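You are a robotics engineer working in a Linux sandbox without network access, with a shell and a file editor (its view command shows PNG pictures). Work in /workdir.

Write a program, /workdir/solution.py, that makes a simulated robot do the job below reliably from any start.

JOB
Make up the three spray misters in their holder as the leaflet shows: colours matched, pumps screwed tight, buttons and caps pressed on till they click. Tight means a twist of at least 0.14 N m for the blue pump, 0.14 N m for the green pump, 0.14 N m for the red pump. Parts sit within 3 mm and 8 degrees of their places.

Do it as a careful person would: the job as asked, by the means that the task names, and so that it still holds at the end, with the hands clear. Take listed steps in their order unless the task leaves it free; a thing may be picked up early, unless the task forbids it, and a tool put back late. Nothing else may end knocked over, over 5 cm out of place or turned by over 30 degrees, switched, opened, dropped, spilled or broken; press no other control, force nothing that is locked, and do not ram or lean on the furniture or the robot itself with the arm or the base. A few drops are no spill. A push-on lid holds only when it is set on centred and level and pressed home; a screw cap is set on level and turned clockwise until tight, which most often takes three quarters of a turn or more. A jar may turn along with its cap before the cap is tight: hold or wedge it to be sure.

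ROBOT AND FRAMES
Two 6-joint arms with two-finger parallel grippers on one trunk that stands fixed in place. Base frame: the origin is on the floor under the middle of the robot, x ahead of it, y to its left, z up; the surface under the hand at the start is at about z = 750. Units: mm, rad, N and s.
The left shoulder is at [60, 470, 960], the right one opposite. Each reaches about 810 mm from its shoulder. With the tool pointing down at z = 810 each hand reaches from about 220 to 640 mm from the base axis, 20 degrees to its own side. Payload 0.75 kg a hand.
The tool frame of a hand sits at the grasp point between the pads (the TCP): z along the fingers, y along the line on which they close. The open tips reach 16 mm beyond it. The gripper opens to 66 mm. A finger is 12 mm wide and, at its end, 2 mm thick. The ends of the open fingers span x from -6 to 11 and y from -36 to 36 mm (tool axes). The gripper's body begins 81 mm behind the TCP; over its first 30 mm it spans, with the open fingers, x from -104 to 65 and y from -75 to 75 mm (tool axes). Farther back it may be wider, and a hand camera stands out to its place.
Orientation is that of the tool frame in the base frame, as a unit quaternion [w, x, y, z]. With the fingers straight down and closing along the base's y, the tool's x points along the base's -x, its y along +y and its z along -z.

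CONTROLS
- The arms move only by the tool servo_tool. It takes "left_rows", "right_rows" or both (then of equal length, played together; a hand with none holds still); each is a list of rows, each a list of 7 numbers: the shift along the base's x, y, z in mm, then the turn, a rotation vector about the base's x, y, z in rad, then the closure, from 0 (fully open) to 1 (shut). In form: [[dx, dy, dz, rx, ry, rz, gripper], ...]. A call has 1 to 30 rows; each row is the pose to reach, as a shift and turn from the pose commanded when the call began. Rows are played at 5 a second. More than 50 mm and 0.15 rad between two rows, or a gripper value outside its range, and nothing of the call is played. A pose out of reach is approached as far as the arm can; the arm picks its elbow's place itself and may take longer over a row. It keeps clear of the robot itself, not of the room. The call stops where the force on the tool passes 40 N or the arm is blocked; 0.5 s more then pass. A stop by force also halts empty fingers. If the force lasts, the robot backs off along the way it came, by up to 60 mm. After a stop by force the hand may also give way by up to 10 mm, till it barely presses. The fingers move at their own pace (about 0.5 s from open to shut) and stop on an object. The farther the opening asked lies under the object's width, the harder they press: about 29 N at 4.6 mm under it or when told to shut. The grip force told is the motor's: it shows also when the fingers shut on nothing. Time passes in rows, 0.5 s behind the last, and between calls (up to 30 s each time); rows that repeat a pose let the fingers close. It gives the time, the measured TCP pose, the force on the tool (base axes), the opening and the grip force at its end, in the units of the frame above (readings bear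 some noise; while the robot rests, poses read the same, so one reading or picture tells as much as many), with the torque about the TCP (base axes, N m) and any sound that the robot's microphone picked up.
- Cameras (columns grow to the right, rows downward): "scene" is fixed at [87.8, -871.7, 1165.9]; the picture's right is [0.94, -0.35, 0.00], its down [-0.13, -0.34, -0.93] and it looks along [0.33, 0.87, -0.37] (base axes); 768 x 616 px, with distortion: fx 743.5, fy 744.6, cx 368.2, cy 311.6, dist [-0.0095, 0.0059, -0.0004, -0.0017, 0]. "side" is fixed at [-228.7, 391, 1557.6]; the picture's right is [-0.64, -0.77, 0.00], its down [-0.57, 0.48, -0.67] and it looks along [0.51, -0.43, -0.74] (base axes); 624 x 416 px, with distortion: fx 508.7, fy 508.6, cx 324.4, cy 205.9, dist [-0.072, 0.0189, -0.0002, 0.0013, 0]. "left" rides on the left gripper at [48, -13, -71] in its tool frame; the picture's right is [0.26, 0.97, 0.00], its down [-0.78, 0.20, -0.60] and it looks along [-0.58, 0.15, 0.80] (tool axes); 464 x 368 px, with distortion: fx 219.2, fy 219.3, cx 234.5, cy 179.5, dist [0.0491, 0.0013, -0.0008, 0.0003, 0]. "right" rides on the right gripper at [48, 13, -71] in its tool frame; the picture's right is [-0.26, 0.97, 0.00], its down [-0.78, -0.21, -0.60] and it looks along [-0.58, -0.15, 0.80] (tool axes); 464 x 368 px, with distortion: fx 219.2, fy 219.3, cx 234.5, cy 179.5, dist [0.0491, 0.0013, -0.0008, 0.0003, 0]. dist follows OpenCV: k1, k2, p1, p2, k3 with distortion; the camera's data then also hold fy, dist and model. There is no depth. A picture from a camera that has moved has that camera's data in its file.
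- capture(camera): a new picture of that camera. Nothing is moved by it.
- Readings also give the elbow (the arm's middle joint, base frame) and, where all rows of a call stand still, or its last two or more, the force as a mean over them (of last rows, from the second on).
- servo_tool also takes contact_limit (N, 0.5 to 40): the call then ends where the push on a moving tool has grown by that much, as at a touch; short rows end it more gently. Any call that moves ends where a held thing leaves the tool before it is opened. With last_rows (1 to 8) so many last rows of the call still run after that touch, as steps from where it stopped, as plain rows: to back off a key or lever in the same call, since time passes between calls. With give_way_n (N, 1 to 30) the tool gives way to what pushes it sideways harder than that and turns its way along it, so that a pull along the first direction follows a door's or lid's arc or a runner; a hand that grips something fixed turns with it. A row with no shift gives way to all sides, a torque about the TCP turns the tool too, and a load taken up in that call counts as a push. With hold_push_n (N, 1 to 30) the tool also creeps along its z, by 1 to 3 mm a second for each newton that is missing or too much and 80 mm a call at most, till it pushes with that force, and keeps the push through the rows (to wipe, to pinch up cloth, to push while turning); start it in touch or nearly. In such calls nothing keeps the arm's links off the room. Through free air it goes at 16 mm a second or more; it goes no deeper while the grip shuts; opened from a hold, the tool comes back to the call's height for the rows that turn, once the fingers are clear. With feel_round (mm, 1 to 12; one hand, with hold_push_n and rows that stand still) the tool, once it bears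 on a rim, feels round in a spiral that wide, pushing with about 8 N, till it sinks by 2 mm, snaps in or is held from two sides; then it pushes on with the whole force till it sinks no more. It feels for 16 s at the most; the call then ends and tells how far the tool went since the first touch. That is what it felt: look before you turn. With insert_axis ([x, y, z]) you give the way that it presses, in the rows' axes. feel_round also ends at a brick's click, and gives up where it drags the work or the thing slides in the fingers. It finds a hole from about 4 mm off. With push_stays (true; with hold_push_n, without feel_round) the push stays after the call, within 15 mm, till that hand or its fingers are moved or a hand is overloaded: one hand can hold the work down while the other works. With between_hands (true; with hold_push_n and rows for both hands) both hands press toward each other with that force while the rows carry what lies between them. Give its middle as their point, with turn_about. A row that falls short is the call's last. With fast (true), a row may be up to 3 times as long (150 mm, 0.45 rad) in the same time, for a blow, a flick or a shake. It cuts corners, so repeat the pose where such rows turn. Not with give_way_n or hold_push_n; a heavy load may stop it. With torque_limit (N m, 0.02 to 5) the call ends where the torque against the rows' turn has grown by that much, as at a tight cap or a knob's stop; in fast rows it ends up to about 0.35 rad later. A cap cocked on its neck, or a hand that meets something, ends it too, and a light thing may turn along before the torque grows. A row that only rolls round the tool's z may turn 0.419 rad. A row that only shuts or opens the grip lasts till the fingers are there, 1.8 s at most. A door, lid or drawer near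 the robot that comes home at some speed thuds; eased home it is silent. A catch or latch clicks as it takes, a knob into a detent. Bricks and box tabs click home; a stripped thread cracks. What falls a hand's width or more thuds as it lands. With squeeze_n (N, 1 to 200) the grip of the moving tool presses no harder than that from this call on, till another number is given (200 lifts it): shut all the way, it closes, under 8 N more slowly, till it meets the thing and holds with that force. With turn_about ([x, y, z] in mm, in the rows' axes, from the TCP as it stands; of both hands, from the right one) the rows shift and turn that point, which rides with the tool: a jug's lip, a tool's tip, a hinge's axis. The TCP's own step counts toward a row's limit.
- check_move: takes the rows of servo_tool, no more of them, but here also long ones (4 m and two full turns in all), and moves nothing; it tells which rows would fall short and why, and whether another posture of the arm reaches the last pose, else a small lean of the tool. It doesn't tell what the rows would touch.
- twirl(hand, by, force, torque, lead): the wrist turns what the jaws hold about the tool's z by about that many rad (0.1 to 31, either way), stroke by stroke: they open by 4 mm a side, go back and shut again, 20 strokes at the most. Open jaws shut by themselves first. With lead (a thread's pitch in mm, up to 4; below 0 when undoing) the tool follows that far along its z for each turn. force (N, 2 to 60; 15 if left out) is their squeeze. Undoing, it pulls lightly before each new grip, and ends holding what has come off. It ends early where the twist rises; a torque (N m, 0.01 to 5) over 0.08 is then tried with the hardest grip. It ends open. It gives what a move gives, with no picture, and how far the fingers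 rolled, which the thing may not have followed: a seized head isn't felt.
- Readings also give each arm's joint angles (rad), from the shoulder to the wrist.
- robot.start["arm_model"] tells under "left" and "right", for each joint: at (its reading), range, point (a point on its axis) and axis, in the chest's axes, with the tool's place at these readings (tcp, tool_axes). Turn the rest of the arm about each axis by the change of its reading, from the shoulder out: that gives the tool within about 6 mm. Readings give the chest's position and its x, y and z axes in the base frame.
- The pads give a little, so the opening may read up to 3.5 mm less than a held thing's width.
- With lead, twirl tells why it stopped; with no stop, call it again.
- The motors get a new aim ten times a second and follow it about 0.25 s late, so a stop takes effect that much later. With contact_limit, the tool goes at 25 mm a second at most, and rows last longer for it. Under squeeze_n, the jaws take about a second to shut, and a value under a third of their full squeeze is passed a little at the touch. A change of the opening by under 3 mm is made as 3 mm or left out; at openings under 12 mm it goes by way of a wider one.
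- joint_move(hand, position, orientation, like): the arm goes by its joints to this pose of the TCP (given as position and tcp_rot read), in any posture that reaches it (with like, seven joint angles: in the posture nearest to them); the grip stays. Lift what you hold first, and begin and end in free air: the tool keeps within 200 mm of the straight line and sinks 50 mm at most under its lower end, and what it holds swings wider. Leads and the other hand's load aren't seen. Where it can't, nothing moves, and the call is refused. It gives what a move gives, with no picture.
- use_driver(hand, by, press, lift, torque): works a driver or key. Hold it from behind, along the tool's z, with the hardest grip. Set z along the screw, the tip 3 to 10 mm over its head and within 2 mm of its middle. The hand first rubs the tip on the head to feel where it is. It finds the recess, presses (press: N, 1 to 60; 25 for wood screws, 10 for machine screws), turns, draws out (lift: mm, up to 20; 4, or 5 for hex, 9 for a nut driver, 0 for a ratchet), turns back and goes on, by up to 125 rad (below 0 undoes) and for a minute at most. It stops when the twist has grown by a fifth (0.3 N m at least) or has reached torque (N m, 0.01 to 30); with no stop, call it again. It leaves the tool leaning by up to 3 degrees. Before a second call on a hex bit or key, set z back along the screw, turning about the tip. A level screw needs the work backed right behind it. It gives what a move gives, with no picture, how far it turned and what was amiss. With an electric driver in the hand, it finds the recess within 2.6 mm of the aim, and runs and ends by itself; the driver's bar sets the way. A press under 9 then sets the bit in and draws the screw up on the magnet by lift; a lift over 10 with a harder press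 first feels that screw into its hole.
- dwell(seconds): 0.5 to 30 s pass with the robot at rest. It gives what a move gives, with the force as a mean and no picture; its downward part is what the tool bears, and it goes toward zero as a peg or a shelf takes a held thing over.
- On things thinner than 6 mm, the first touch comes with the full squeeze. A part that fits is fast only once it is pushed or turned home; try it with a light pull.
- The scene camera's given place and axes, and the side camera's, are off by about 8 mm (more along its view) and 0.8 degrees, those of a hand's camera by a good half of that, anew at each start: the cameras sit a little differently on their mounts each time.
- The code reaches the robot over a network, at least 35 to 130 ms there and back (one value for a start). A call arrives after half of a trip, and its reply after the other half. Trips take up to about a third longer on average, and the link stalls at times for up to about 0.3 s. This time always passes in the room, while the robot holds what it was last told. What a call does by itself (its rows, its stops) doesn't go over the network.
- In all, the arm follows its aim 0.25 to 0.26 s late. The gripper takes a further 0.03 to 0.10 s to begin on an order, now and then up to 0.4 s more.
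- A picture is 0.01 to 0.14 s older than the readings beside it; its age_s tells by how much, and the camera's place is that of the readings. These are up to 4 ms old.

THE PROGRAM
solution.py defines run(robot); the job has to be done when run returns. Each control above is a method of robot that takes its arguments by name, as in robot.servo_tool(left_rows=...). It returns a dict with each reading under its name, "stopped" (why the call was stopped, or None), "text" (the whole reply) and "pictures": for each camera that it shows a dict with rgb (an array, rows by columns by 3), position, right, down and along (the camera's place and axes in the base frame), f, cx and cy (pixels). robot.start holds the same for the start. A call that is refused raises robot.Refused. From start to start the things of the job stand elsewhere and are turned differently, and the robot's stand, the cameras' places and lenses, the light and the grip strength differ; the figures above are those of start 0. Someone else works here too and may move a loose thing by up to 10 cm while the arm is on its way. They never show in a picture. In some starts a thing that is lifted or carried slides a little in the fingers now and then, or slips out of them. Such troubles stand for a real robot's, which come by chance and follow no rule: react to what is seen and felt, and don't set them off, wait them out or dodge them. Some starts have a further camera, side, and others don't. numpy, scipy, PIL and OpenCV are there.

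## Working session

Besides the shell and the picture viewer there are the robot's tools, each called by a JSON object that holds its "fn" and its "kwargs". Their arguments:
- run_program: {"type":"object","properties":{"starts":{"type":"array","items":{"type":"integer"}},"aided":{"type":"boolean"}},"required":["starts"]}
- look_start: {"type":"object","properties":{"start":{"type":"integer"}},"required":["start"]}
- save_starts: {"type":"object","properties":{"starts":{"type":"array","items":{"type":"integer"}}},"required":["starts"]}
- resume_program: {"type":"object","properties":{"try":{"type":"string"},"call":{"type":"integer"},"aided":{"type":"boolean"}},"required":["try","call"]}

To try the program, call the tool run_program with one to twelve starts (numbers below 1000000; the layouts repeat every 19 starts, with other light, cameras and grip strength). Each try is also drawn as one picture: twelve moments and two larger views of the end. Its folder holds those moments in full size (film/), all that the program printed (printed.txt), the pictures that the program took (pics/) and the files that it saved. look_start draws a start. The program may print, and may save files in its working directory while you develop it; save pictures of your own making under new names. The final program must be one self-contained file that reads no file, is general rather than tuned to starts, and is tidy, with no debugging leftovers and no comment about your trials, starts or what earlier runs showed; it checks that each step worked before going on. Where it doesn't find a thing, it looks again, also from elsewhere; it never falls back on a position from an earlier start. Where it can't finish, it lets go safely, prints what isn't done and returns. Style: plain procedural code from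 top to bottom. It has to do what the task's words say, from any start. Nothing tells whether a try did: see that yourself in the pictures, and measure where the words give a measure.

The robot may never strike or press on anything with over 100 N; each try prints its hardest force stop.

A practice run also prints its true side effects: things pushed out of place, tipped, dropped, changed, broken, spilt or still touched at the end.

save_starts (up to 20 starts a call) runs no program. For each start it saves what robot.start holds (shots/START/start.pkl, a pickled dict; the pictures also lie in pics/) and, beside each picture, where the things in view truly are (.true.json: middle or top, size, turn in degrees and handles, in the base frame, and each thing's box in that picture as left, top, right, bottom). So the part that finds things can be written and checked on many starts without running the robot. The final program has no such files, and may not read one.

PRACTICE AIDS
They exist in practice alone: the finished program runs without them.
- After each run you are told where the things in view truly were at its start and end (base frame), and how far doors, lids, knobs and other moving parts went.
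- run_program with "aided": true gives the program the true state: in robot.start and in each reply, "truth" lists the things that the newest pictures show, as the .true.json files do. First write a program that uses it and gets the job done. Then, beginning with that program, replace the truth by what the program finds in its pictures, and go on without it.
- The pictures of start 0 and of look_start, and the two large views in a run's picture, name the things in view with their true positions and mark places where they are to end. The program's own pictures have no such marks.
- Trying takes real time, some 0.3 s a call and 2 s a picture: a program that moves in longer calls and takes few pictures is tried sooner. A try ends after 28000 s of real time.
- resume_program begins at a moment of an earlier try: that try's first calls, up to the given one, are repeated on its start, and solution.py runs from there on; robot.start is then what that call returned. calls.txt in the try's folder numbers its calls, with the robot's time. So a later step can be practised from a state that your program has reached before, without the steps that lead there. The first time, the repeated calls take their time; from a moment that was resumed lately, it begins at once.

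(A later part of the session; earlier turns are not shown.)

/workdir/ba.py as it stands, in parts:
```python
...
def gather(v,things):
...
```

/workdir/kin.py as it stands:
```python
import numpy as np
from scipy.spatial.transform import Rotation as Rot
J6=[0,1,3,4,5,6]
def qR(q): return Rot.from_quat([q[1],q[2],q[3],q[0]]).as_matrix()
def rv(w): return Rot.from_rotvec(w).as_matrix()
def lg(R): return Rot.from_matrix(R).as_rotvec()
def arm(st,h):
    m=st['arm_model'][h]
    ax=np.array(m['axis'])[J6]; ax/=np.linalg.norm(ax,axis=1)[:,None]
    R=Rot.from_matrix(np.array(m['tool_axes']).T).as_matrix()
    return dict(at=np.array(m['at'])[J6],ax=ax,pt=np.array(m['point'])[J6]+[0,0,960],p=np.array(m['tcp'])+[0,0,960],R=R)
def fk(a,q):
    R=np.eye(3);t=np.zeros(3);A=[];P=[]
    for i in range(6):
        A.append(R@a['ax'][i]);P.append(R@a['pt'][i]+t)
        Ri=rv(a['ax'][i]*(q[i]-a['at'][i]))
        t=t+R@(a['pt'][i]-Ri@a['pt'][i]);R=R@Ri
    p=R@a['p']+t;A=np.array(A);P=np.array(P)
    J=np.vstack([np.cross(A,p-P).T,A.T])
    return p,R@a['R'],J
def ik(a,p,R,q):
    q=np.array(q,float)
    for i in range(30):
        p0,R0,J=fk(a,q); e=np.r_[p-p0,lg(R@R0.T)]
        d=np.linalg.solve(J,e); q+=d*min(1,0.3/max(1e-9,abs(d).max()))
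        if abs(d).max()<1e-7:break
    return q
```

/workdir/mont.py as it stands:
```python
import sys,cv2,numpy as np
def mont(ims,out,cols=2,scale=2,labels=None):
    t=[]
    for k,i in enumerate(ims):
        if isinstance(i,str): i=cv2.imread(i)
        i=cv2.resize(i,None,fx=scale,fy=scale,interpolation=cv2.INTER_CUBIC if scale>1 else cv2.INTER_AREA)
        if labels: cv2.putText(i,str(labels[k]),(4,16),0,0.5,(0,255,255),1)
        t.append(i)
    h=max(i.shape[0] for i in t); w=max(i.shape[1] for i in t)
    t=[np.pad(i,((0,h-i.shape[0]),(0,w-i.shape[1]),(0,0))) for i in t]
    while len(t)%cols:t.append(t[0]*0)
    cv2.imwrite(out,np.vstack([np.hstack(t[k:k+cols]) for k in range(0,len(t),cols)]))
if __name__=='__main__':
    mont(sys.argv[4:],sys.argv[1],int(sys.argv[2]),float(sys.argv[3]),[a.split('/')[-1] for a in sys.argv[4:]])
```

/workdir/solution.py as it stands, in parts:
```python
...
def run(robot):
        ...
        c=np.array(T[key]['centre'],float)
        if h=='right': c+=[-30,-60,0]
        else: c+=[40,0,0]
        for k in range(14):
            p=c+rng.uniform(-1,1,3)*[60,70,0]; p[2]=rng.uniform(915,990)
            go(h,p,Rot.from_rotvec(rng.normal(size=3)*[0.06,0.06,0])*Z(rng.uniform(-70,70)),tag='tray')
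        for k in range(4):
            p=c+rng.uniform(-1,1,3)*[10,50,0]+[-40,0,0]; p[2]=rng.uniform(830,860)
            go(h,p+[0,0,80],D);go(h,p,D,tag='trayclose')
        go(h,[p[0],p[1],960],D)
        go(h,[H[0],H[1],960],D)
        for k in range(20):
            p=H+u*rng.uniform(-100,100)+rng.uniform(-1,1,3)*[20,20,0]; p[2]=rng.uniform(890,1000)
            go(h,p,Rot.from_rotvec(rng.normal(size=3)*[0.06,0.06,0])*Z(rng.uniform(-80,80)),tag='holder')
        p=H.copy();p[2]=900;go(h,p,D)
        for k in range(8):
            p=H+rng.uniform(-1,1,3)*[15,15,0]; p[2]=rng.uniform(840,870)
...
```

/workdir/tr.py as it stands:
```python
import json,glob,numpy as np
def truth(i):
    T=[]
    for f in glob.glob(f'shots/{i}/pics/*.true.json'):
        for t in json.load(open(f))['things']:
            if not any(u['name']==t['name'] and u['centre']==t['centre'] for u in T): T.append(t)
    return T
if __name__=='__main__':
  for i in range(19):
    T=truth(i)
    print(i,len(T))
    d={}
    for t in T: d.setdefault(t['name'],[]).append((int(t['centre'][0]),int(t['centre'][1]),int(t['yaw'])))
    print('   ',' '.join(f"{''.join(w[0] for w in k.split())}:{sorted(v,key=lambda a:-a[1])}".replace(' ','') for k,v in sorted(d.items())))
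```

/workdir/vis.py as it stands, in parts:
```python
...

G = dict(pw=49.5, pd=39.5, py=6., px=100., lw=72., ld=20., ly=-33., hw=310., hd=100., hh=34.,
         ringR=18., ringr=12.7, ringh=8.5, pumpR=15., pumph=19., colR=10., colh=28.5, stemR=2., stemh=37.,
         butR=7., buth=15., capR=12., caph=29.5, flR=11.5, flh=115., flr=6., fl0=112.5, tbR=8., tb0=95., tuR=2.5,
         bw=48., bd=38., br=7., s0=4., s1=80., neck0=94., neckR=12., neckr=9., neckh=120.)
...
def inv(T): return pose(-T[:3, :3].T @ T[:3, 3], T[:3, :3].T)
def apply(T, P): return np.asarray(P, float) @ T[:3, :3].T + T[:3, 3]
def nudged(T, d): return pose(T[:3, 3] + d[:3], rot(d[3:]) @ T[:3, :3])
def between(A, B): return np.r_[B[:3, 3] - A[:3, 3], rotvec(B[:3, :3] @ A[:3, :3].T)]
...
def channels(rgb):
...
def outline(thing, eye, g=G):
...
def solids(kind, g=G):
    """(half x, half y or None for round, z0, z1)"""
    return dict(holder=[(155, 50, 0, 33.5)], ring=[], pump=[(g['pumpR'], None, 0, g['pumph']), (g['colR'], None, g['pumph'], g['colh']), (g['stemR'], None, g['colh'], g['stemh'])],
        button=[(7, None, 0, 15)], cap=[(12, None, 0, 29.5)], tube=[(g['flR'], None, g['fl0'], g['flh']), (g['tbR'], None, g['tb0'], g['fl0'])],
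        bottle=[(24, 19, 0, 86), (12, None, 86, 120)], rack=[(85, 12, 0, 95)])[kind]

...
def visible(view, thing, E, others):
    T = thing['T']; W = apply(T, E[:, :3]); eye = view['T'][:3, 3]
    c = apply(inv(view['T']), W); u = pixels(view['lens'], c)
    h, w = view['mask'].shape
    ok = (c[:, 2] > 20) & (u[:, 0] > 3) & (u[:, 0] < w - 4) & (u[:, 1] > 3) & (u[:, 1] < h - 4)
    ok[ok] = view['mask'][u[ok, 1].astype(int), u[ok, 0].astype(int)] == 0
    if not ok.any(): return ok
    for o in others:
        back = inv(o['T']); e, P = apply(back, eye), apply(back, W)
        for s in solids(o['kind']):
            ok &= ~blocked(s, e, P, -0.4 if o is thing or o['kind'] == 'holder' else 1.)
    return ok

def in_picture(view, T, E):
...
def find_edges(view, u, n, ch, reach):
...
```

View /workdir/v/a.png

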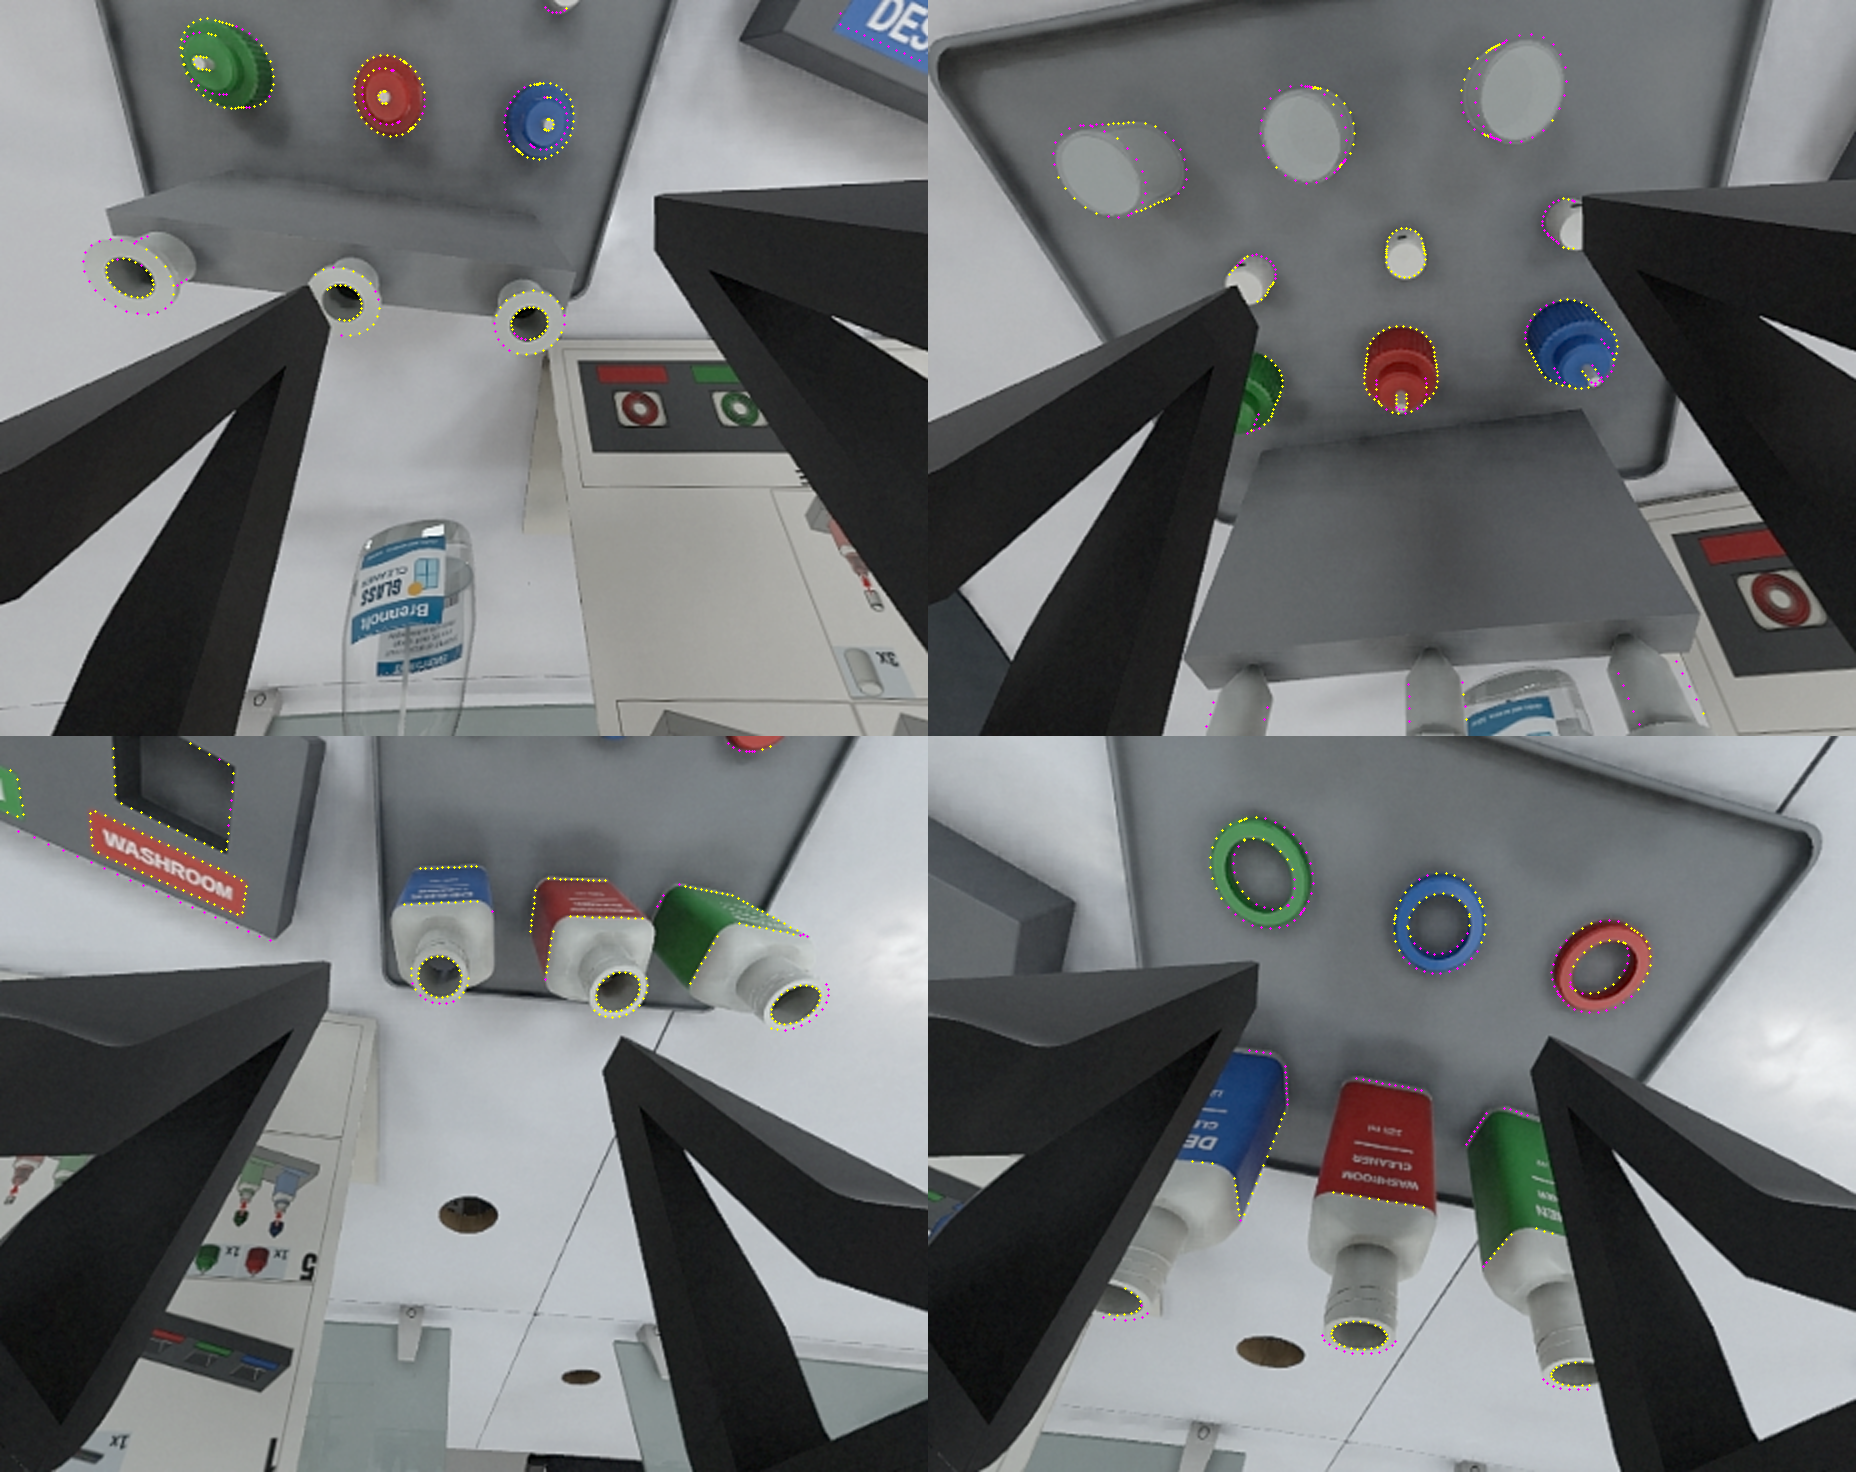

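```bash
cd /workdir; python3 - <<'E'
s=open('vis.py').read()
s=s.replace("""        back = inv(o['T']); e, P""","""        if o is thing and o['kind'] == 'bottle' or np.linalg.norm(o['T'][:2, 3] - T[:2, 3]) > 260: continue
        back = inv(o['T']); e, P""")
open('vis.py','w').write(s)
E
cat > ba2.py <<'E'
from ba import *
V,TH=pickle.load(open('ba0.pkl','rb'))
V=[v for v in V if v['q']>.45 or v['tag']=='trayclose']
PK=dict(holder='pw pd py px lw ld ly'.split(),ring='ringR ringr ringh'.split(),pump='pumpR pumph colR colh stemR stemh'.split(),button=['butR','buth'],cap=['capR','caph'],tube='flR flh flr tbR'.split(),bottle='bw bd br s0 s1 neckR neckr neckh'.split())
K=[k for v in PK.values() for k in v];G0=dict(G)
ALL=[t for n in TH for t in TH[n]]
for i,t in enumerate(ALL): t['i']=len(K)+3*i;t['T0']=t['T'].copy()
N=len(K)+3*len(ALL)
for it,r in enumerate((4,3,3,2,2,2)):
    H=np.zeros((N,N));b=np.zeros(N);back=[];stat={}
    for i,k in enumerate(K): H[i,i]+=1;b[i]+=G0[k]-G[k]
    for t in ALL:
        s=slice(t['i'],t['i']+3);W=np.diag([30,30,1e4]);H[s,s]+=W;b[s]+=W@between(t['T'],t['T0'])[[0,1,5]]
    for v in V:
        v['im']=channels(v['lens']['rgb']);Js=[];ws=[];os=[]
        for t,E,ok in gather(v,TH[v['n']]):
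            u,n,g=in_picture(v,t['T'],E);off,w=find_edges(v,u,n,E[:,9],r);P=apply(t['T'],E[:,:3])
            J=np.zeros((len(u),N+6));J[:,N:]=-np.c_[g,np.cross(P-v['T'][:3,3],g)]
            J[:,t['i']:t['i']+3]=np.c_[g[:,:2],np.cross(P-t['T'][:3,3],g)[:,2]*(t['kind'] in('holder','bottle'))]
            eye=apply(inv(t['T']),v['T'][:3,3])
            for k in PK[t['kind']]:
                g2=dict(G);g2[k]+=1e-3;E2=outline(t,eye,g2)
                if len(E2)==len(ok): J[:,K.index(k)]=((E2[ok,:3]-E[:,:3])@t['T'][:3,:3].T*g).sum(1)/1e-3
            stat.setdefault(t['kind'],[]).extend(off[w>.3])
            Js.append(J);os.append(off);ws.append(w*E[:,10]/(1+(off/(r/4))**2)/(r/4)**2)
        J=np.vstack(Js);w=np.concatenate(ws);off=np.concatenate(os);A=J.T@(J*w[:,None]);c=J.T@(w*off)
        Ci=np.linalg.inv(A[N:,N:]+np.diag([.01]*3+[100]*3));H+=A[:N,:N]-A[:N,N:]@Ci@A[N:,:N];b+=c[:N]-A[:N,N:]@Ci@c[N:];back.append((Ci,A[N:,:N],c[N:]));v['C']=Ci;del v['im']
    d=np.linalg.solve(H,b)
    for i,k in enumerate(K):G[k]+=d[i]
    for t in ALL:x=d[t['i']:t['i']+3];t['T']=nudged(t['T'],np.r_[x[:2],0,0,0,x[2]])
    for v,(Ci,A,c) in zip(V,back):v['T']=nudged(v['T'],Ci@(c-A@d))
    print({k:round(float(np.median(np.abs(s))),2) for k,s in stat.items()})
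print({k:round(float(G[k]),2) for k in K})
print(np.array([between(t['T0'],t['T'])[:2] for t in ALL]).T)
pickle.dump((V,TH,G),open('ba1.pkl','wb'))
E
time python3 ba2.py
```

```text
{'holder': 0.31, 'tube': 0.3, 'pump': 0.48, 'button': 0.39, 'cap': 1.14, 'bottle': 0.39, 'ring': 0.61}
{'holder': 0.15, 'tube': 0.23, 'pump': 0.3, 'button': 0.19, 'bottle': 0.22, 'ring': 0.3, 'cap': 0.52}
{'holder': 0.15, 'tube': 0.22, 'pump': 0.28, 'button': 0.19, 'cap': 1.27, 'bottle': 0.21, 'ring': 0.27}
{'holder': 0.15, 'tube': 0.21, 'pump': 0.27, 'button': 0.18, 'bottle': 0.21, 'ring': 0.26, 'cap': 0.47}
{'holder': 0.14, 'tube': 0.2, 'pump': 0.26, 'button': 0.17, 'cap': 0.91, 'bottle': 0.2, 'ring': 0.25}
{'holder': 0.14, 'tube': 0.2, 'pump': 0.26, 'button': 0.16, 'bottle': 0.2, 'ring': 0.25, 'cap': 0.79}
{'pw': 50.01, 'pd': 40.08, 'py': 4.85, 'px': 100.21, 'lw': 72.37, 'ld': 20.34, 'ly': -34.15, 'ringR': 17.55, 'ringr': 12.41, 'ringh': 7.34, 'pumpR': 14.69, 'pumph': 17.97, 'colR': 9.97, 'colh': 26.62, 'stemR': 1.96, 'stemh': 36.65, 'butR': 6.77, 'buth': 14.34, 'capR': 12.12, 'caph': 29.5, 'flR': 11.53, 'flh': 114.31, 'flr': 5.91, 'tbR': 8.78, 'bw': 47.57, 'bd': 37.4, 'br': 6.75, 's0': 7.76, 's1': 79.13, 'neckR': 12.03, 'neckr': 8.95, 'neckh': 120.02}
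[[-0.43  0.24 -0.06  0.05  0.27 -0.13 -0.59 -0.32  0.07 -0.23 -0.03 -0.26 -0.02  0.35  0.22  0.    0.3   0.58  0.    0.    0.01 -0.07  0.1   0.24  0.02  0.19  0.04 -0.09 -0.03 -0.12 -0.09 -0.22
   0.    0.56 -0.36  0.    0.32 -0.48  0.    0.    0.07 -0.02  0.09  0.23 -0.07 -0.23  0.22 -0.19  0.32  0.2  -0.42 -0.13  0.    0.23 -0.13  0.   -0.1  -0.06  0.    0.  ]
 [-0.28  0.71  0.55 -0.79  0.76  0.23 -0.76  0.68  1.17 -0.57  0.03 -0.    0.02 -1.05 -0.09  0.   -0.54 -0.08  0.    0.   -0.49  0.28 -0.03 -0.35  0.49 -0.39 -0.23  0.42  0.6  -0.09  0.13 -0.1
   0.   -0.04 -0.11  0.    0.02 -0.11  0.    0.   -0.05 -0.13  0.2  -1.08  0.19  0.03 -0.15  0.08  0.65  0.86 -0.28  0.28  0.    0.1  -0.07  0.   -0.16 -0.45  0.    0.  ]]
real	1m8.409s
user	2m8.982s
sys	0m1.557s
```

```bash
cd /workdir; sed -i "s/button=\[(7, None, 0, 15)\], cap=\[(12, None, 0, 29.5)\]/button=[(g['butR'], None, 0, g['buth'])], cap=[(g['capR'], None, 0, g['caph'])]/" vis.py; sed -i "s/pw=49.5, pd=39.5, py=6., px=100., lw=72., ld=20., ly=-33./pw=50., pd=40., py=5., px=100., lw=72., ld=20., ly=-34./; s/s0=4./s0=7.5/; s/ringR=18., ringr=12.7, ringh=8.5, pumpR=15., pumph=19., colR=10., colh=28.5/ringR=17.6, ringr=12.4, ringh=7.4, pumpR=14.7, pumph=18., colR=10., colh=26.6/" vis.py; export OMP_NUM_THREADS=1; python3 ba.py >/dev/null; python3 ba2.py | head -7; cat > ke.py <<'E'
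from ba import *
V,TH,G=pickle.load(open('ba1.pkl','rb'))
for n in (0,5,12):
  for h in ('right','left'):
    W=[v for v in V if v['n']==n and v['h']==h];a=arm(W[0]['st'],h)
    print(n,h)
    for k,v in enumerate(W):
        tool=v['T']@inv(v['m1']);d=between(v['read'],tool)
        q=ik(a,v['read'][:3,3],v['read'][:3,:3],np.array(v['o'][h+'_joint angles'])[J6]);qt=ik(a,tool[:3,3],tool[:3,:3],q)
        if (n==0 and h=='right' and k%2==0) or k%12==0: print('  ',v['tag'][:6],v['read'][:3,3].round(),d[:3],np.degrees(d[3:]),'dq',np.degrees(qt-q),'sd',np.sqrt(np.diag(v['C']))[:3].max().round(2))
E
python3 ke.py
```

```text
{'holder': 0.21, 'tube': 0.31, 'pump': 0.37, 'button': 0.42, 'cap': 1.18, 'bottle': 0.29, 'ring': 0.33}
{'holder': 0.15, 'tube': 0.23, 'pump': 0.29, 'button': 0.19, 'cap': 0.48, 'bottle': 0.22, 'ring': 0.27}
{'holder': 0.15, 'tube': 0.22, 'pump': 0.28, 'button': 0.18, 'cap': 0.32, 'bottle': 0.21, 'ring': 0.27}
{'holder': 0.15, 'tube': 0.21, 'pump': 0.27, 'button': 0.16, 'cap': 0.26, 'bottle': 0.21, 'ring': 0.26}
{'holder': 0.14, 'tube': 0.2, 'pump': 0.26, 'button': 0.15, 'cap': 0.25, 'bottle': 0.2, 'ring': 0.25}
{'holder': 0.14, 'tube': 0.2, 'pump': 0.26, 'button': 0.15, 'cap': 0.24, 'bottle': 0.2, 'ring': 0.25}
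{'pw': 50.0, 'pd': 40.08, 'py': 4.86, 'px': 100.21, 'lw': 72.36, 'ld': 20.34, 'ly': -34.14, 'ringR': 17.55, 'ringr': 12.41, 'ringh': 7.32, 'pumpR': 14.67, 'pumph': 18.16, 'colR': 9.95, 'colh': 26.78, 'stemR': 1.96, 'stemh': 36.74, 'butR': 6.76, 'buth': 14.48, 'capR': 10.67, 'caph': 28.31, 'flR': 11.54, 'flh': 114.52, 'flr': 5.92, 'tbR': 8.77, 'bw': 47.57, 'bd': 37.4, 'br': 6.76, 's0': 7.77, 's1': 79.13, 'neckR': 12.03, 'neckr': 8.95, 'neckh': 120.02}
0 right
   tray [ 352. -286.  986.] [ 2.67 -2.3  -1.31] [-1.05  0.23  2.96] dq [-0.07  0.83 -0.75 -0.88  0.8  -2.76] sd 0.57
   tray [ 306. -365.  936.] [ 1.56 -2.56 -1.26] [-1.   -0.01  3.07] dq [ 0.08  0.45 -0.18 -1.06  0.11 -2.53] sd 0.43
   tray [ 383. -334.  915.] [ 1.68 -1.96 -1.47] [-1.4   0.24  3.09] dq [ 0.17  0.62 -0.45 -1.16  0.48 -2.42] sd 0.31
   tray [ 388. -324.  934.] [ 1.82 -1.49 -2.15] [-1.43  0.16  2.87] dq [ 0.32  0.82 -0.65 -1.31  0.6  -2.  ] sd 0.26
   tray [ 324. -389.  975.] [ 1.14 -2.88 -0.94] [-0.91  0.3   2.81] dq [ 0.04  0.34 -0.09 -0.97  0.16 -2.49] sd 0.61
   tray [ 318. -315.  980.] [ 2.02 -2.39 -1.42] [-1.02  0.16  3.01] dq [-0.01  0.7  -0.49 -0.92  0.57 -2.72] sd 0.62
   tray [ 364. -366.  967.] [ 1.91 -1.87 -1.33] [-1.06  0.45  2.9 ] dq [ 0.23  0.77 -0.6  -1.09  0.57 -2.33] sd 0.5
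   traycl [ 314. -331.  848.] [ 1.44 -1.51 -1.95] [-1.19 -0.06  3.37] dq [ 0.33  0.66 -0.37 -1.48  0.22 -2.01] sd 0.17
   traycl [ 317. -326.  848.] [ 1.65 -1.47 -2.  ] [-1.22 -0.03  3.33] dq [ 0.31  0.72 -0.44 -1.49  0.3  -1.98] sd 0.16
   holder [314.  10. 974.] [ 1.4   0.68 -1.49] [-2.14 -0.93  2.51] dq [ 0.58  2.24 -3.79 -1.84  3.   -2.12] sd 0.62
   holder [349. -90. 924.] [ 1.69 -2.26 -0.56] [-1.33 -0.54  2.94] dq [ 0.2   0.24 -0.2  -1.28  0.53 -2.46] sd 0.41
   holder [314.  34. 960.] [-2.56 -2.43 -2.65] [-1.13 -1.71  2.5 ] dq [ 0.86 -3.09  6.55 -2.2  -3.17 -2.27] sd 1.4
   holder [311.   8. 892.] [ 2.17 -1.5  -1.51] [-1.78 -0.66  2.66] dq [ 0.34  1.39 -2.24 -1.66  2.15 -2.14] sd 0.31
   holder [357. -84. 882.] [ 1.93 -2.15 -0.79] [-1.22 -0.35  3.06] dq [ 0.12  0.34 -0.37 -1.14  0.63 -2.61] sd 0.29
   holder [326. -22. 983.] [ 1.86  0.42 -0.58] [-2.11 -0.91  2.67] dq [ 0.54  1.65 -2.77 -1.81  2.48 -2.14] sd 0.69
   holder [ 363. -119.  919.] [ 2.39 -2.11 -0.92] [-1.17 -0.13  3.01] dq [-0.01  0.48 -0.56 -0.92  0.76 -2.79] sd 0.36
   holder [332.  12. 895.] [ 0.4  -2.52 -1.37] [-0.88 -1.28  2.85] dq [ 0.44 -0.5   1.21 -1.67 -0.6  -2.29] sd 0.47
   holder [ 375. -119.  955.] [-0.86 -3.38 -1.05] [-0.88 -1.48  2.99] dq [ 0.5  -0.74  1.32 -1.68 -0.85 -2.22] sd 1.19
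   holder [341. -73. 925.] [-0.27 -2.84 -1.45] [-1.32 -1.5   2.88] dq [ 0.65 -0.35  0.97 -2.04 -0.46 -1.7 ] sd 0.57
   holder [349. -78. 828.] [ 1.19 -2.31 -1.48] [-1.43 -1.29  3.14] dq [ 0.48  0.14  0.09 -2.12  0.12 -1.64] sd 0.21
   holder [336. -94. 818.] [ 1.48 -2.48 -1.86] [-1.44 -1.05  3.19] dq [ 0.41  0.29 -0.07 -2.02  0.29 -1.7 ] sd 0.24
   holder [352. -86. 854.] [ 0.85 -2.38 -1.6 ] [-1.42 -1.33  3.07] dq [ 0.52  0.06  0.26 -2.1  -0.02 -1.63] sd 0.33
   holder [334. -71. 841.] [ 1.11 -2.4  -2.08] [-1.39 -1.37  3.09] dq [ 0.5   0.15  0.21 -2.12 -0.02 -1.61] sd 0.22
0 left
   tray [359. 311. 960.] [-1.22 -0.61 -0.08] [-1.13  0.08 -0.03] dq [-0.45 -0.39  0.53  1.2  -0.52 -0.94] sd 0.33
   tray [318. 317. 926.] [-0.98 -0.25  0.5 ] [-1.11  0.42  0.16] dq [-0.68 -0.28  0.23  1.45 -0.1  -1.2 ] sd 0.49
   holder [325.  -7. 894.] [-3.97 -0.44  1.71] [-0.46  0.47 -0.22] dq [ 0.17 -0.75  1.04  0.62 -0.49 -0.06] sd 0.64
   holder [311.  16. 848.] [-2.4  -0.28  1.34] [-0.57  0.64  0.17] dq [-0.07 -0.42  0.46  0.9  -0.26 -0.22] sd 0.24
5 right
   tray [ 351. -367.  985.] [ 0.61 -1.94 -0.19] [-1.68  1.7   0.66] dq [ 0.34  1.39 -1.47 -1.17  2.19  0.1 ] sd 0.57
   tray [ 361. -446.  965.] [ 0.14 -0.67  0.68] [-1.33  1.84  0.39] dq [ 0.62  1.24 -1.39 -1.15  2.13  0.55] sd 0.46
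   holder [354. -72. 937.] [ 1.42 -4.05  1.12] [-2.57 -0.03  0.29] dq [ 0.21  1.04 -1.88 -1.54  2.9   0.11] sd 0.57
   holder [ 310. -125.  892.] [ 2.39 -4.56  0.82] [-2.36  0.17  0.64] dq [-0.03  0.73 -1.33 -1.4   2.6  -0.05] sd 0.76
5 left
   tray [363. 261. 959.] [ 0.05  1.3  -0.93] [ 0.14  0.34 -0.85] dq [-0.24  0.18 -0.05  0.14  0.27 -1.13] sd 0.29
   tray [322. 264. 926.] [ 0.63  1.68 -0.75] [ 0.26  0.53 -0.72] dq [-0.42  0.31 -0.24  0.25  0.5  -1.27] sd 0.48
   holder [352.  -6. 921.] [2.42 2.69 0.43] [-0.03  0.36 -1.15] dq [-0.45 -0.35  0.56  0.28 -0.19 -1.58] sd 0.39
   holder [373.  -0. 882.] [2.45 2.58 0.06] [ 0.09  0.12 -1.  ] dq [-0.41 -0.11  0.18  0.17  0.03 -1.44] sd 0.43
12 right
   tray [ 461. -259.  993.] [ 2.63 -7.26 -1.85] [ 0.25  4.6  -1.16] dq [-1.92  2.76 -3.68  2.14  5.04 -0.56] sd 0.47
   tray [ 471. -336.  966.] [ 1.94 -4.12 -1.65] [ 0.37  4.56 -1.58] dq [-1.39  3.12 -4.17  1.72  5.29 -0.06] sd 0.3
   holder [ 448. -111.  922.] [  2.91 -10.18   2.05] [-1.59  3.69 -1.21] dq [-1.5   2.77 -5.14  1.25  6.18 -0.25] sd 0.49
   holder [ 430. -152.  867.] [ 2.99 -9.42 -1.45] [-0.71  3.96 -1.62] dq [-1.87  1.64 -2.55  1.97  4.51 -0.75] sd 0.46
12 left
   tray [454. 306. 955.] [-1.12 -1.3  -0.71] [-1.36 -0.86  0.95] dq [-0.21 -0.89  1.52  1.02 -1.94  0.33] sd 0.32
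   tray [414. 308. 922.] [-1.34 -0.91 -0.73] [-1.46 -0.72  1.07] dq [-0.3  -0.8   1.36  1.17 -1.8   0.21] sd 0.48
   holder [473. 114. 935.] [-1.53 -1.24 -1.62] [-1.85 -0.16  0.36] dq [-0.25 -1.59  3.13  1.25 -2.89  0.36] sd 0.35
   holder [489. 150. 883.] [-0.53 -1.8  -0.18] [-1.54 -0.57  1.03] dq [-0.11 -0.84  1.69  0.96 -2.24  0.48] sd 0.33
```

```bash
cd /workdir; cat > ke2.py <<'E'
from ba import *
V,TH,G=pickle.load(open('ba1.pkl','rb'))
for n in (0,5,12):
  for h in ('right','left'):
    W=[v for v in V if v['n']==n and v['h']==h and np.sqrt(np.diag(v['C']))[:3].max()<.7];a=arm(W[0]['st'],h)
    rows=[];qp=None
    for v in W:
        tool=v['T']@inv(v['m1']);d=between(v['read'],tool)
        q=ik(a,v['read'][:3,3],v['read'][:3,:3],np.array(v['o'][h+'_joint angles'])[J6]);p,R,J=fk(a,q)
        lever=v['T'][:3,3]-p;A=np.eye(6);A[:3,3:]=np.cross(np.eye(3),-lever).T
        C=A@v['C']@A.T
        Rm=np.zeros((6,6));Rm[:3,:3]=R;Rm[3:,3:]=R
        grav=J[2]/500
        sgn=np.sign(q-qp) if qp is not None else q*0;qp=q
        F=dict(off=J,base=np.eye(6)[:,:3],tool=Rm,flex=(J*grav)[:,1:5],brot=np.vstack([np.cross(np.eye(3),p).T,np.eye(3)])[:,:2],gain=J*(q-a['at']),bl=J*sgn,
               sin=np.c_[J*np.sin(q),J*np.cos(q)],gs=(J*np.tanh(grav*30))[:,3:5])
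        rows.append((d,C,F,q))
    print(n,h,len(rows))
    for ks in (['off'],['off','base'],['off','base','tool'],['off','base','tool','flex'],['off','base','tool','flex','brot'],['off','base','tool','flex','bl'],['off','base','tool','flex','gs'],['off','base','tool','flex','gain'],['off','base','tool','flex','gain','gs','bl']):
        Fs=[np.hstack([r[2][k] for k in ks]) for r in rows];Ws=[np.linalg.inv(r[1]+np.diag([.1,.1,.1,.001,.001,.001])**2) for r in rows]
        sd=np.concatenate([dict(off=[.04]*6,base=[8]*3,tool=[1.5]*3+[.005]*3,flex=[.03]*4,brot=[.01]*2,gain=[.02]*6,bl=[.01]*6,sin=[.02]*12,gs=[.01]*2)[k] for k in ks])
        H=sum(F.T@w@F for F,w in zip(Fs,Ws))+np.diag(sd**-2.);x=np.linalg.solve(H,sum(F.T@w@r[0] for F,w,r in zip(Fs,Ws,rows)))
        e=np.array([r[0]-F@x for F,r in zip(Fs,rows)])
        print('   ','+'.join(ks).ljust(32),e[:,:3].std(0),np.degrees(e[:,3:].std(0)), np.degrees(x[-6:]) if len(ks)>3 and ks[-1] in('bl','gain','gs','flex') else '')
E
python3 ke2.py; python3 -c "
from tr import truth
import numpy as np
for i in range(19):
    T={t['name']:t for t in truth(i)};h=T['bottle holder'];a=np.radians(h['yaw']);u=np.array([np.cos(a),np.sin(a)]);v=np.array([-u[1],u[0]])
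    P=[np.array(h['centre'][:2])+k*100*u+5*v for k in(-1,0,1)]
    print(i,h['centre'][:2],h['yaw'],'L',[int(np.hypot(*(p-[60,470]))) for p in P],'R',[int(np.hypot(*(p-[60,-470]))) for p in P])
"; python3 -c "
from kin import *
import pickle
s=pickle.load(open('shots/0/start.pkl','rb'));a=arm(s,'right');p=a['pt'];print(np.linalg.norm(p[2]-p[1]),np.linalg.norm(p[4]-p[2]),np.linalg.norm(a['p']-p[4]))"
```

```text
0 right 37
    off                              [0.76 0.79 0.8 ] [0.31 0.4  0.09] 
    off+base                         [0.68 0.69 0.42] [0.3  0.39 0.09] 
    off+base+tool                    [0.7  0.71 0.41] [0.31 0.38 0.08] 
    off+base+tool+flex               [0.75 0.76 0.44] [0.28 0.43 0.09] [ 0.04 -0.03 -0.58  0.35  1.86  0.71]
    off+base+tool+flex+brot          [0.73 0.64 0.46] [0.24 0.36 0.07] 
    off+base+tool+flex+bl            [0.74 0.76 0.45] [0.28 0.42 0.09] [ 0.    0.01  0.   -0.01  0.    0.01]
    off+base+tool+flex+gs            [0.75 0.76 0.44] [0.28 0.43 0.09] [-0.58  0.35 -0.3   1.54  0.09 -0.03]
    off+base+tool+flex+gain          [0.74 0.68 0.45] [0.27 0.43 0.07] [ 0.18  0.69 -0.14  0.58  0.07 -0.03]
    off+base+tool+flex+gain+gs+bl    [0.73 0.69 0.45] [0.26 0.42 0.07] [ 0.    0.01  0.01 -0.01  0.01  0.01]
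0 left 42
    off                              [0.89 0.99 0.57] [0.26 0.26 0.18] 
    off+base                         [0.76 0.55 0.47] [0.26 0.28 0.16] 
    off+base+tool                    [0.71 0.5  0.45] [0.21 0.29 0.16] 
    off+base+tool+flex               [0.66 0.51 0.41] [0.2  0.3  0.15] [ 0.17  0.01  0.04  0.56 -0.58 -0.54]
    off+base+tool+flex+brot          [0.61 0.52 0.4 ] [0.21 0.28 0.15] 
    off+base+tool+flex+bl            [0.64 0.5  0.4 ] [0.2  0.29 0.15] [-0.01  0.01 -0.   -0.01 -0.01 -0.03]
    off+base+tool+flex+gs            [0.66 0.51 0.41] [0.2  0.3  0.15] [ 0.04  0.56  0.85 -0.58 -0.06 -0.  ]
    off+base+tool+flex+gain          [0.65 0.48 0.42] [0.2  0.3  0.13] [-0.22 -0.36 -0.03 -1.31 -0.14 -0.07]
    off+base+tool+flex+gain+gs+bl    [0.63 0.47 0.4 ] [0.21 0.3  0.13] [-0.01  0.01 -0.   -0.01 -0.   -0.  ]
5 right 38
    off                              [0.97 1.71 1.31] [0.32 0.34 0.06] 
    off+base                         [0.66 0.63 0.51] [0.3  0.31 0.07] 
    off+base+tool                    [0.64 0.67 0.52] [0.29 0.29 0.07] 
    off+base+tool+flex               [0.64 0.68 0.51] [0.29 0.29 0.07] [-0.1   0.01 -0.08  0.08  0.98  0.25]
    off+base+tool+flex+brot          [0.63 0.69 0.44] [0.29 0.29 0.07] 
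    off+base+tool+flex+bl            [0.64 0.69 0.5 ] [0.29 0.29 0.06] [ 0.01  0.   -0.   -0.    0.01 -0.02]
    off+base+tool+flex+gs            [0.64 0.68 0.51] [0.29 0.29 0.07] [-0.08  0.08 -0.33  1.32  0.06 -0.04]
    off+base+tool+flex+gain          [0.63 0.66 0.48] [0.28 0.3  0.07] [ 0.15  0.28 -0.1  -0.33  0.03  0.01]
    off+base+tool+flex+gain+gs+bl    [0.64 0.66 0.48] [0.28 0.3  0.07] [ 0.01  0.    0.   -0.    0.01 -0.03]
5 left 45
    off                              [0.51 0.6  0.44] [0.16 0.22 0.07] 
    off+base                         [0.48 0.5  0.31] [0.16 0.21 0.07] 
    off+base+tool                    [0.46 0.47 0.3 ] [0.12 0.21 0.06] 
    off+base+tool+flex               [0.43 0.43 0.31] [0.12 0.22 0.06] [-0.21  0.02 -0.1   0.78  0.78 -0.42]
    off+base+tool+flex+brot          [0.35 0.44 0.3 ] [0.14 0.17 0.06] 
    off+base+tool+flex+bl            [0.44 0.42 0.3 ] [0.12 0.22 0.06] [-0.   -0.01  0.    0.01 -0.    0.  ]
    off+base+tool+flex+gs            [0.43 0.42 0.32] [0.12 0.22 0.06] [-0.1   0.78 -0.91  1.11  0.07 -0.07]
    off+base+tool+flex+gain          [0.44 0.38 0.34] [0.1  0.2  0.08] [-0.18 -0.02  0.12  0.65  0.08 -0.  ]
    off+base+tool+flex+gain+gs+bl    [0.44 0.37 0.33] [0.11 0.2  0.07] [ 0.   -0.01  0.    0.   -0.    0.  ]
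12 right 42
    off                              [1.37 1.94 2.06] [0.2  0.28 0.08] 
    off+base                         [1.35 1.55 1.42] [0.19 0.29 0.09] 
    off+base+tool                    [1.3  1.52 1.43] [0.25 0.27 0.08] 
    off+base+tool+flex               [1.34 1.39 1.54] [0.24 0.31 0.09] [-0.04  0.01 -0.91  2.72 -2.24  0.15]
    off+base+tool+flex+brot          [1.09 1.46 1.38] [0.31 0.31 0.08] 
    off+base+tool+flex+bl            [1.31 1.38 1.54] [0.23 0.3  0.09] [-0.02  0.    0.    0.02 -0.03 -0.02]
    off+base+tool+flex+gs            [1.33 1.39 1.54] [0.23 0.3  0.09] [-0.91  2.71 -2.78 -4.2   0.02  0.23]
    off+base+tool+flex+gain          [1.05 1.16 1.28] [0.2  0.23 0.2 ] [-1.14  1.11 -0.08 -0.72  1.36 -0.15]
    off+base+tool+flex+gain+gs+bl    [1.03 1.14 1.27] [0.2  0.23 0.19] [ 0.    0.02  0.02 -0.   -0.04  0.04]
12 left 43
    off                              [1.08 0.87 0.4 ] [0.16 0.18 0.09] 
    off+base                         [0.6  0.48 0.28] [0.13 0.17 0.1 ] 
    off+base+tool                    [0.45 0.42 0.3 ] [0.13 0.17 0.09] 
    off+base+tool+flex               [0.42 0.4  0.3 ] [0.13 0.17 0.1 ] [ 0.04 -0.   -0.28  0.92  0.47 -0.63]
    off+base+tool+flex+brot          [0.41 0.41 0.29] [0.14 0.16 0.1 ] 
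    off+base+tool+flex+bl            [0.42 0.4  0.3 ] [0.13 0.17 0.1 ] [ 0.   -0.   -0.01 -0.   -0.02 -0.01]
    off+base+tool+flex+gs            [0.42 0.4  0.3 ] [0.13 0.17 0.1 ] [-0.29  0.93 -0.68 -1.19  0.05  0.03]
    off+base+tool+flex+gain          [0.43 0.37 0.24] [0.12 0.18 0.09] [ 0.01 -0.06  0.16  0.54 -0.01  0.02]
    off+base+tool+flex+gain+gs+bl    [0.43 0.37 0.24] [0.12 0.18 0.09] [-0.    0.   -0.01 -0.   -0.01 -0.02]
0 [334.0, -25.0] -71.0 L [468, 566, 665] R [594, 526, 469]
1 [434.0, 24.0] 102.0 L [669, 579, 493] R [555, 615, 685]
2 [419.0, -28.0] 124.0 L [713, 613, 513] R [543, 564, 601]
3 [486.0, -103.0] 35.0 L [713, 709, 718] R [463, 562, 662]
4 [382.0, -30.0] 150.0 L [687, 597, 510] R [560, 540, 538]
5 [336.0, -64.0] -128.0 L [571, 605, 653] R [590, 490, 390]
6 [396.0, -73.0] -102.0 L [574, 642, 717] R [612, 522, 437]
7 [454.0, -107.0] -84.0 L [615, 701, 790] R [604, 539, 487]
8 [489.0, 45.0] -8.0 L [523, 600, 684] R [627, 674, 731]
9 [343.0, -5.0] -131.0 L [535, 557, 596] R [642, 543, 445]
10 [295.0, -125.0] -81.0 L [543, 640, 738] R [497, 420, 355]
11 [369.0, -67.0] -96.0 L [545, 622, 705] R [597, 510, 428]
12 [457.0, -7.0] 72.0 L [675, 616, 568] R [516, 607, 701]
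13 [474.0, 96.0] -105.0 L [524, 562, 614] R [796, 703, 611]
14 [409.0, -101.0] -101.0 L [602, 672, 749] R [597, 510, 430]
15 [407.0, 94.0] 131.0 L [611, 511, 411] R [634, 657, 694]
16 [345.0, -39.0] -142.0 L [581, 588, 611] R [611, 515, 421]
17 [379.0, 28.0] -100.0 L [484, 548, 622] R [686, 593, 502]
18 [360.0, 7.0] -127.0 L [530, 556, 597] R [662, 563, 463]
305.8178215866433 300.0086998738537 199.8202191971573
```

```bash
cd /workdir; cat > ba3.py <<'E'
from ba import *
import vis
V,TH,G1=pickle.load(open('ba1.pkl','rb'));G.update(G1)
for n in (0,5,12):
  for h in ('right','left'):
    W=[v for v in V if v['n']==n and v['h']==h and v['q']>.55 or v['n']==n and v['h']==h and v['tag']=='trayclose'];a=arm(W[0]['st'],h);D=[]
    for v in W:
        v['im']=channels(v['lens']['rgb']);Js=[];ws=[];os=[]
        q=ik(a,v['read'][:3,3],v['read'][:3,:3],np.array(v['o'][h+'_joint angles'])[J6]);p,R,Jq=fk(a,q)
        d0=between(v['read'],v['T']@inv(v['m1']));pt=p+d0[:3]
        for t,E,ok in gather(v,TH[n]):
            u,nn,g=in_picture(v,t['T'],E);off,w=find_edges(v,u,nn,E[:,9],2);P=apply(t['T'],E[:,:3])
            Jt=-np.c_[g,np.cross(P-pt,g)];c=u-[234.5,179.5];r2=(c**2).sum(1)/219**2
            Js.append(np.c_[Jt,(c*nn).sum(1),nn,(c*nn).sum(1)*r2]);os.append(off+Jt@d0);ws.append(w*E[:,10]/(1+(off/.5)**2)/.5**2)
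        del v['im'];Rm=np.zeros((6,6));Rm[:3,:3]=R;Rm[3:,3:]=R
        D.append((np.vstack(Js),np.concatenate(os),np.concatenate(ws),np.c_[Jq,np.eye(6)[:,:3],Rm,(Jq*Jq[2]/500)[:,1:5],np.vstack([np.cross(np.eye(3),p).T,np.eye(3)])[:,:2]],v))
    for lens in (1e-4,1):
        sd=np.r_[[.04]*6,[8]*3,[1.5]*3,[.005]*3,[.03]*4,[.01]*2,np.array([.02,3,3,.02])*lens]
        A=[np.c_[J[:,:6]@F,J[:,6:]] for J,o,w,F,v in D];vw=np.ones(len(D))
        for it in range(4):
            H=sum(k*a_.T@(a_*d[2][:,None]) for a_,d,k in zip(A,D,vw))+np.diag(sd**-2.);x=np.linalg.solve(H,sum(k*a_.T@(d[1]*d[2]) for a_,d,k in zip(A,D,vw)))
            rms=np.array([np.sqrt(((d[1]-a_@x)**2*d[2]).sum()/d[2].sum()) for a_,d in zip(A,D)]);vw=1/(1+(rms/.7)**4)
        print(n,h,'rms',np.percentile(rms,[10,50,80,100]),'off',np.degrees(x[:6]),'base',x[6:9],'tool',x[9:12],np.degrees(x[12:15]),'flex',np.degrees(x[15:19]),'brot',np.degrees(x[19:21]),'lens',x[21:]*[100,1,1,100])
E
python3 ba3.py
```

```text
0 right rms [0.29 0.36 0.44 0.65] off [ 0.42  1.76 -0.47 -0.96  0.57 -2.27] base [20.59  8.66 -2.78] tool [ 0.14  0.09 -5.07] [ 0.16  0.13 -0.04] flex [ 0.38 -0.24  3.01  1.46] brot [ 0.62 -1.13] lens [ 0. -0. -0.  0.]
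0 right rms [0.27 0.35 0.43 0.55] off [ 0.38  1.62 -0.53 -0.92  0.66 -2.29] base [19.72  6.99 -1.87] tool [ 0.88 -0.02 -3.09] [ 0.15  0.21 -0.04] flex [ 0.39 -0.29  1.96  0.73] brot [ 0.49 -1.09] lens [ 0.36 -0.28 -0.62  0.11]
0 left rms [0.35 0.45 0.53 1.15] off [-0.37  0.04  0.03  1.19 -0.15 -0.7 ] base [-1.56  0.32  3.42] tool [-0.61 -0.49  4.2 ] [-0.06  0.17  0.01] flex [ 0.15  0.35 -2.45 -2.06] brot [-0.1  -0.06] lens [ 0. -0. -0.  0.]
0 left rms [0.34 0.43 0.53 0.95] off [-0.36 -0.13  0.05  1.2  -0.1  -0.79] base [-1.9   1.13  1.19] tool [-0.16 -1.05  2.59] [0.1  0.24 0.01] flex [ 0.11  0.36 -1.82 -1.36] brot [-0.05 -0.03] lens [ 0.22 -0.87 -0.63  0.32]
5 right rms [0.3  0.38 0.48 6.26] off [ 0.42 -0.73 -0.14 -1.01  2.59  0.22] base [ 2.37 -1.1  -6.94] tool [ 0.41  0.16 -4.33] [ 0.05 -0.22  0.  ] flex [-0.32  0.22  1.92  1.32] brot [-0.11  0.33] lens [ 0. -0. -0. -0.]
5 right rms [0.28 0.37 0.43 6.23] off [ 0.4  -0.4  -0.34 -1.    2.57  0.24] base [ 4.5  -0.34 -3.87] tool [ 0.97 -0.04 -1.67] [ 0.1  -0.11  0.  ] flex [-0.18  0.01  0.81  0.55] brot [-0.06  0.16] lens [ 0.31 -0.57 -0.6  -0.01]
5 left rms [0.24 0.32 0.44 0.67] off [-0.37  0.1   0.41  0.52  0.51 -1.48] base [ 5.7  -1.41 -1.45] tool [-0.24  0.17 -0.04] [ 0.06 -0.13  0.02] flex [ 0.14  0.56  0.08 -0.54] brot [-0.08 -0.25] lens [ 0. -0.  0.  0.]
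5 left rms [0.26 0.32 0.42 0.6 ] off [-0.4   0.45  0.3   0.54  0.51 -1.55] base [ 7.2  -1.76 -1.57] tool [-0.26 -0.33 -0.85] [ 0.15 -0.19  0.02] flex [ 0.3   0.53  0.33 -0.43] brot [-0.1  -0.37] lens [ 0.09 -0.82  0.2   0.05]
12 right rms [0.27 0.35 0.42 9.34] off [-0.54  0.72 -0.36  1.67  3.82  0.59] base [14.88  4.57  1.65] tool [ 0.19 -0.16 -0.93] [-0.1   0.07  0.01] flex [ 0.23 -0.26 -0.17  0.46] brot [ 0.44 -0.06] lens [ 0. -0. -0.  0.]
12 right rms [0.27 0.35 0.42 9.3 ] off [-0.54  0.77 -0.4   1.66  3.83  0.62] base [14.99  4.93  2.22] tool [ 0.29 -0.33 -0.67] [-0.06  0.07  0.01] flex [ 0.24 -0.29 -0.32  0.31] brot [ 0.46 -0.07] lens [ 0.05 -0.31  0.01  0.03]
12 left rms [0.28 0.34 0.41 0.97] off [-0.45 -1.67  0.76  1.3  -0.98  0.05] base [-12.67   6.12  -6.56] tool [-0.54  0.4   0.47] [ 0.01 -0.03 -0.  ] flex [-0.44  0.86  0.51 -0.13] brot [0.34 0.56] lens [-0. -0. -0. -0.]
12 left rms [0.27 0.35 0.4  0.95] off [-0.46 -1.42  0.69  1.32 -1.08  0.02] base [-11.31   5.74  -5.8 ] tool [-0.82  0.06  0.93] [ 0.01 -0.04 -0.  ] flex [-0.35  0.74  0.46 -0.1 ] brot [0.31 0.46] lens [-0.17 -0.43 -0.08 -0.11]
```

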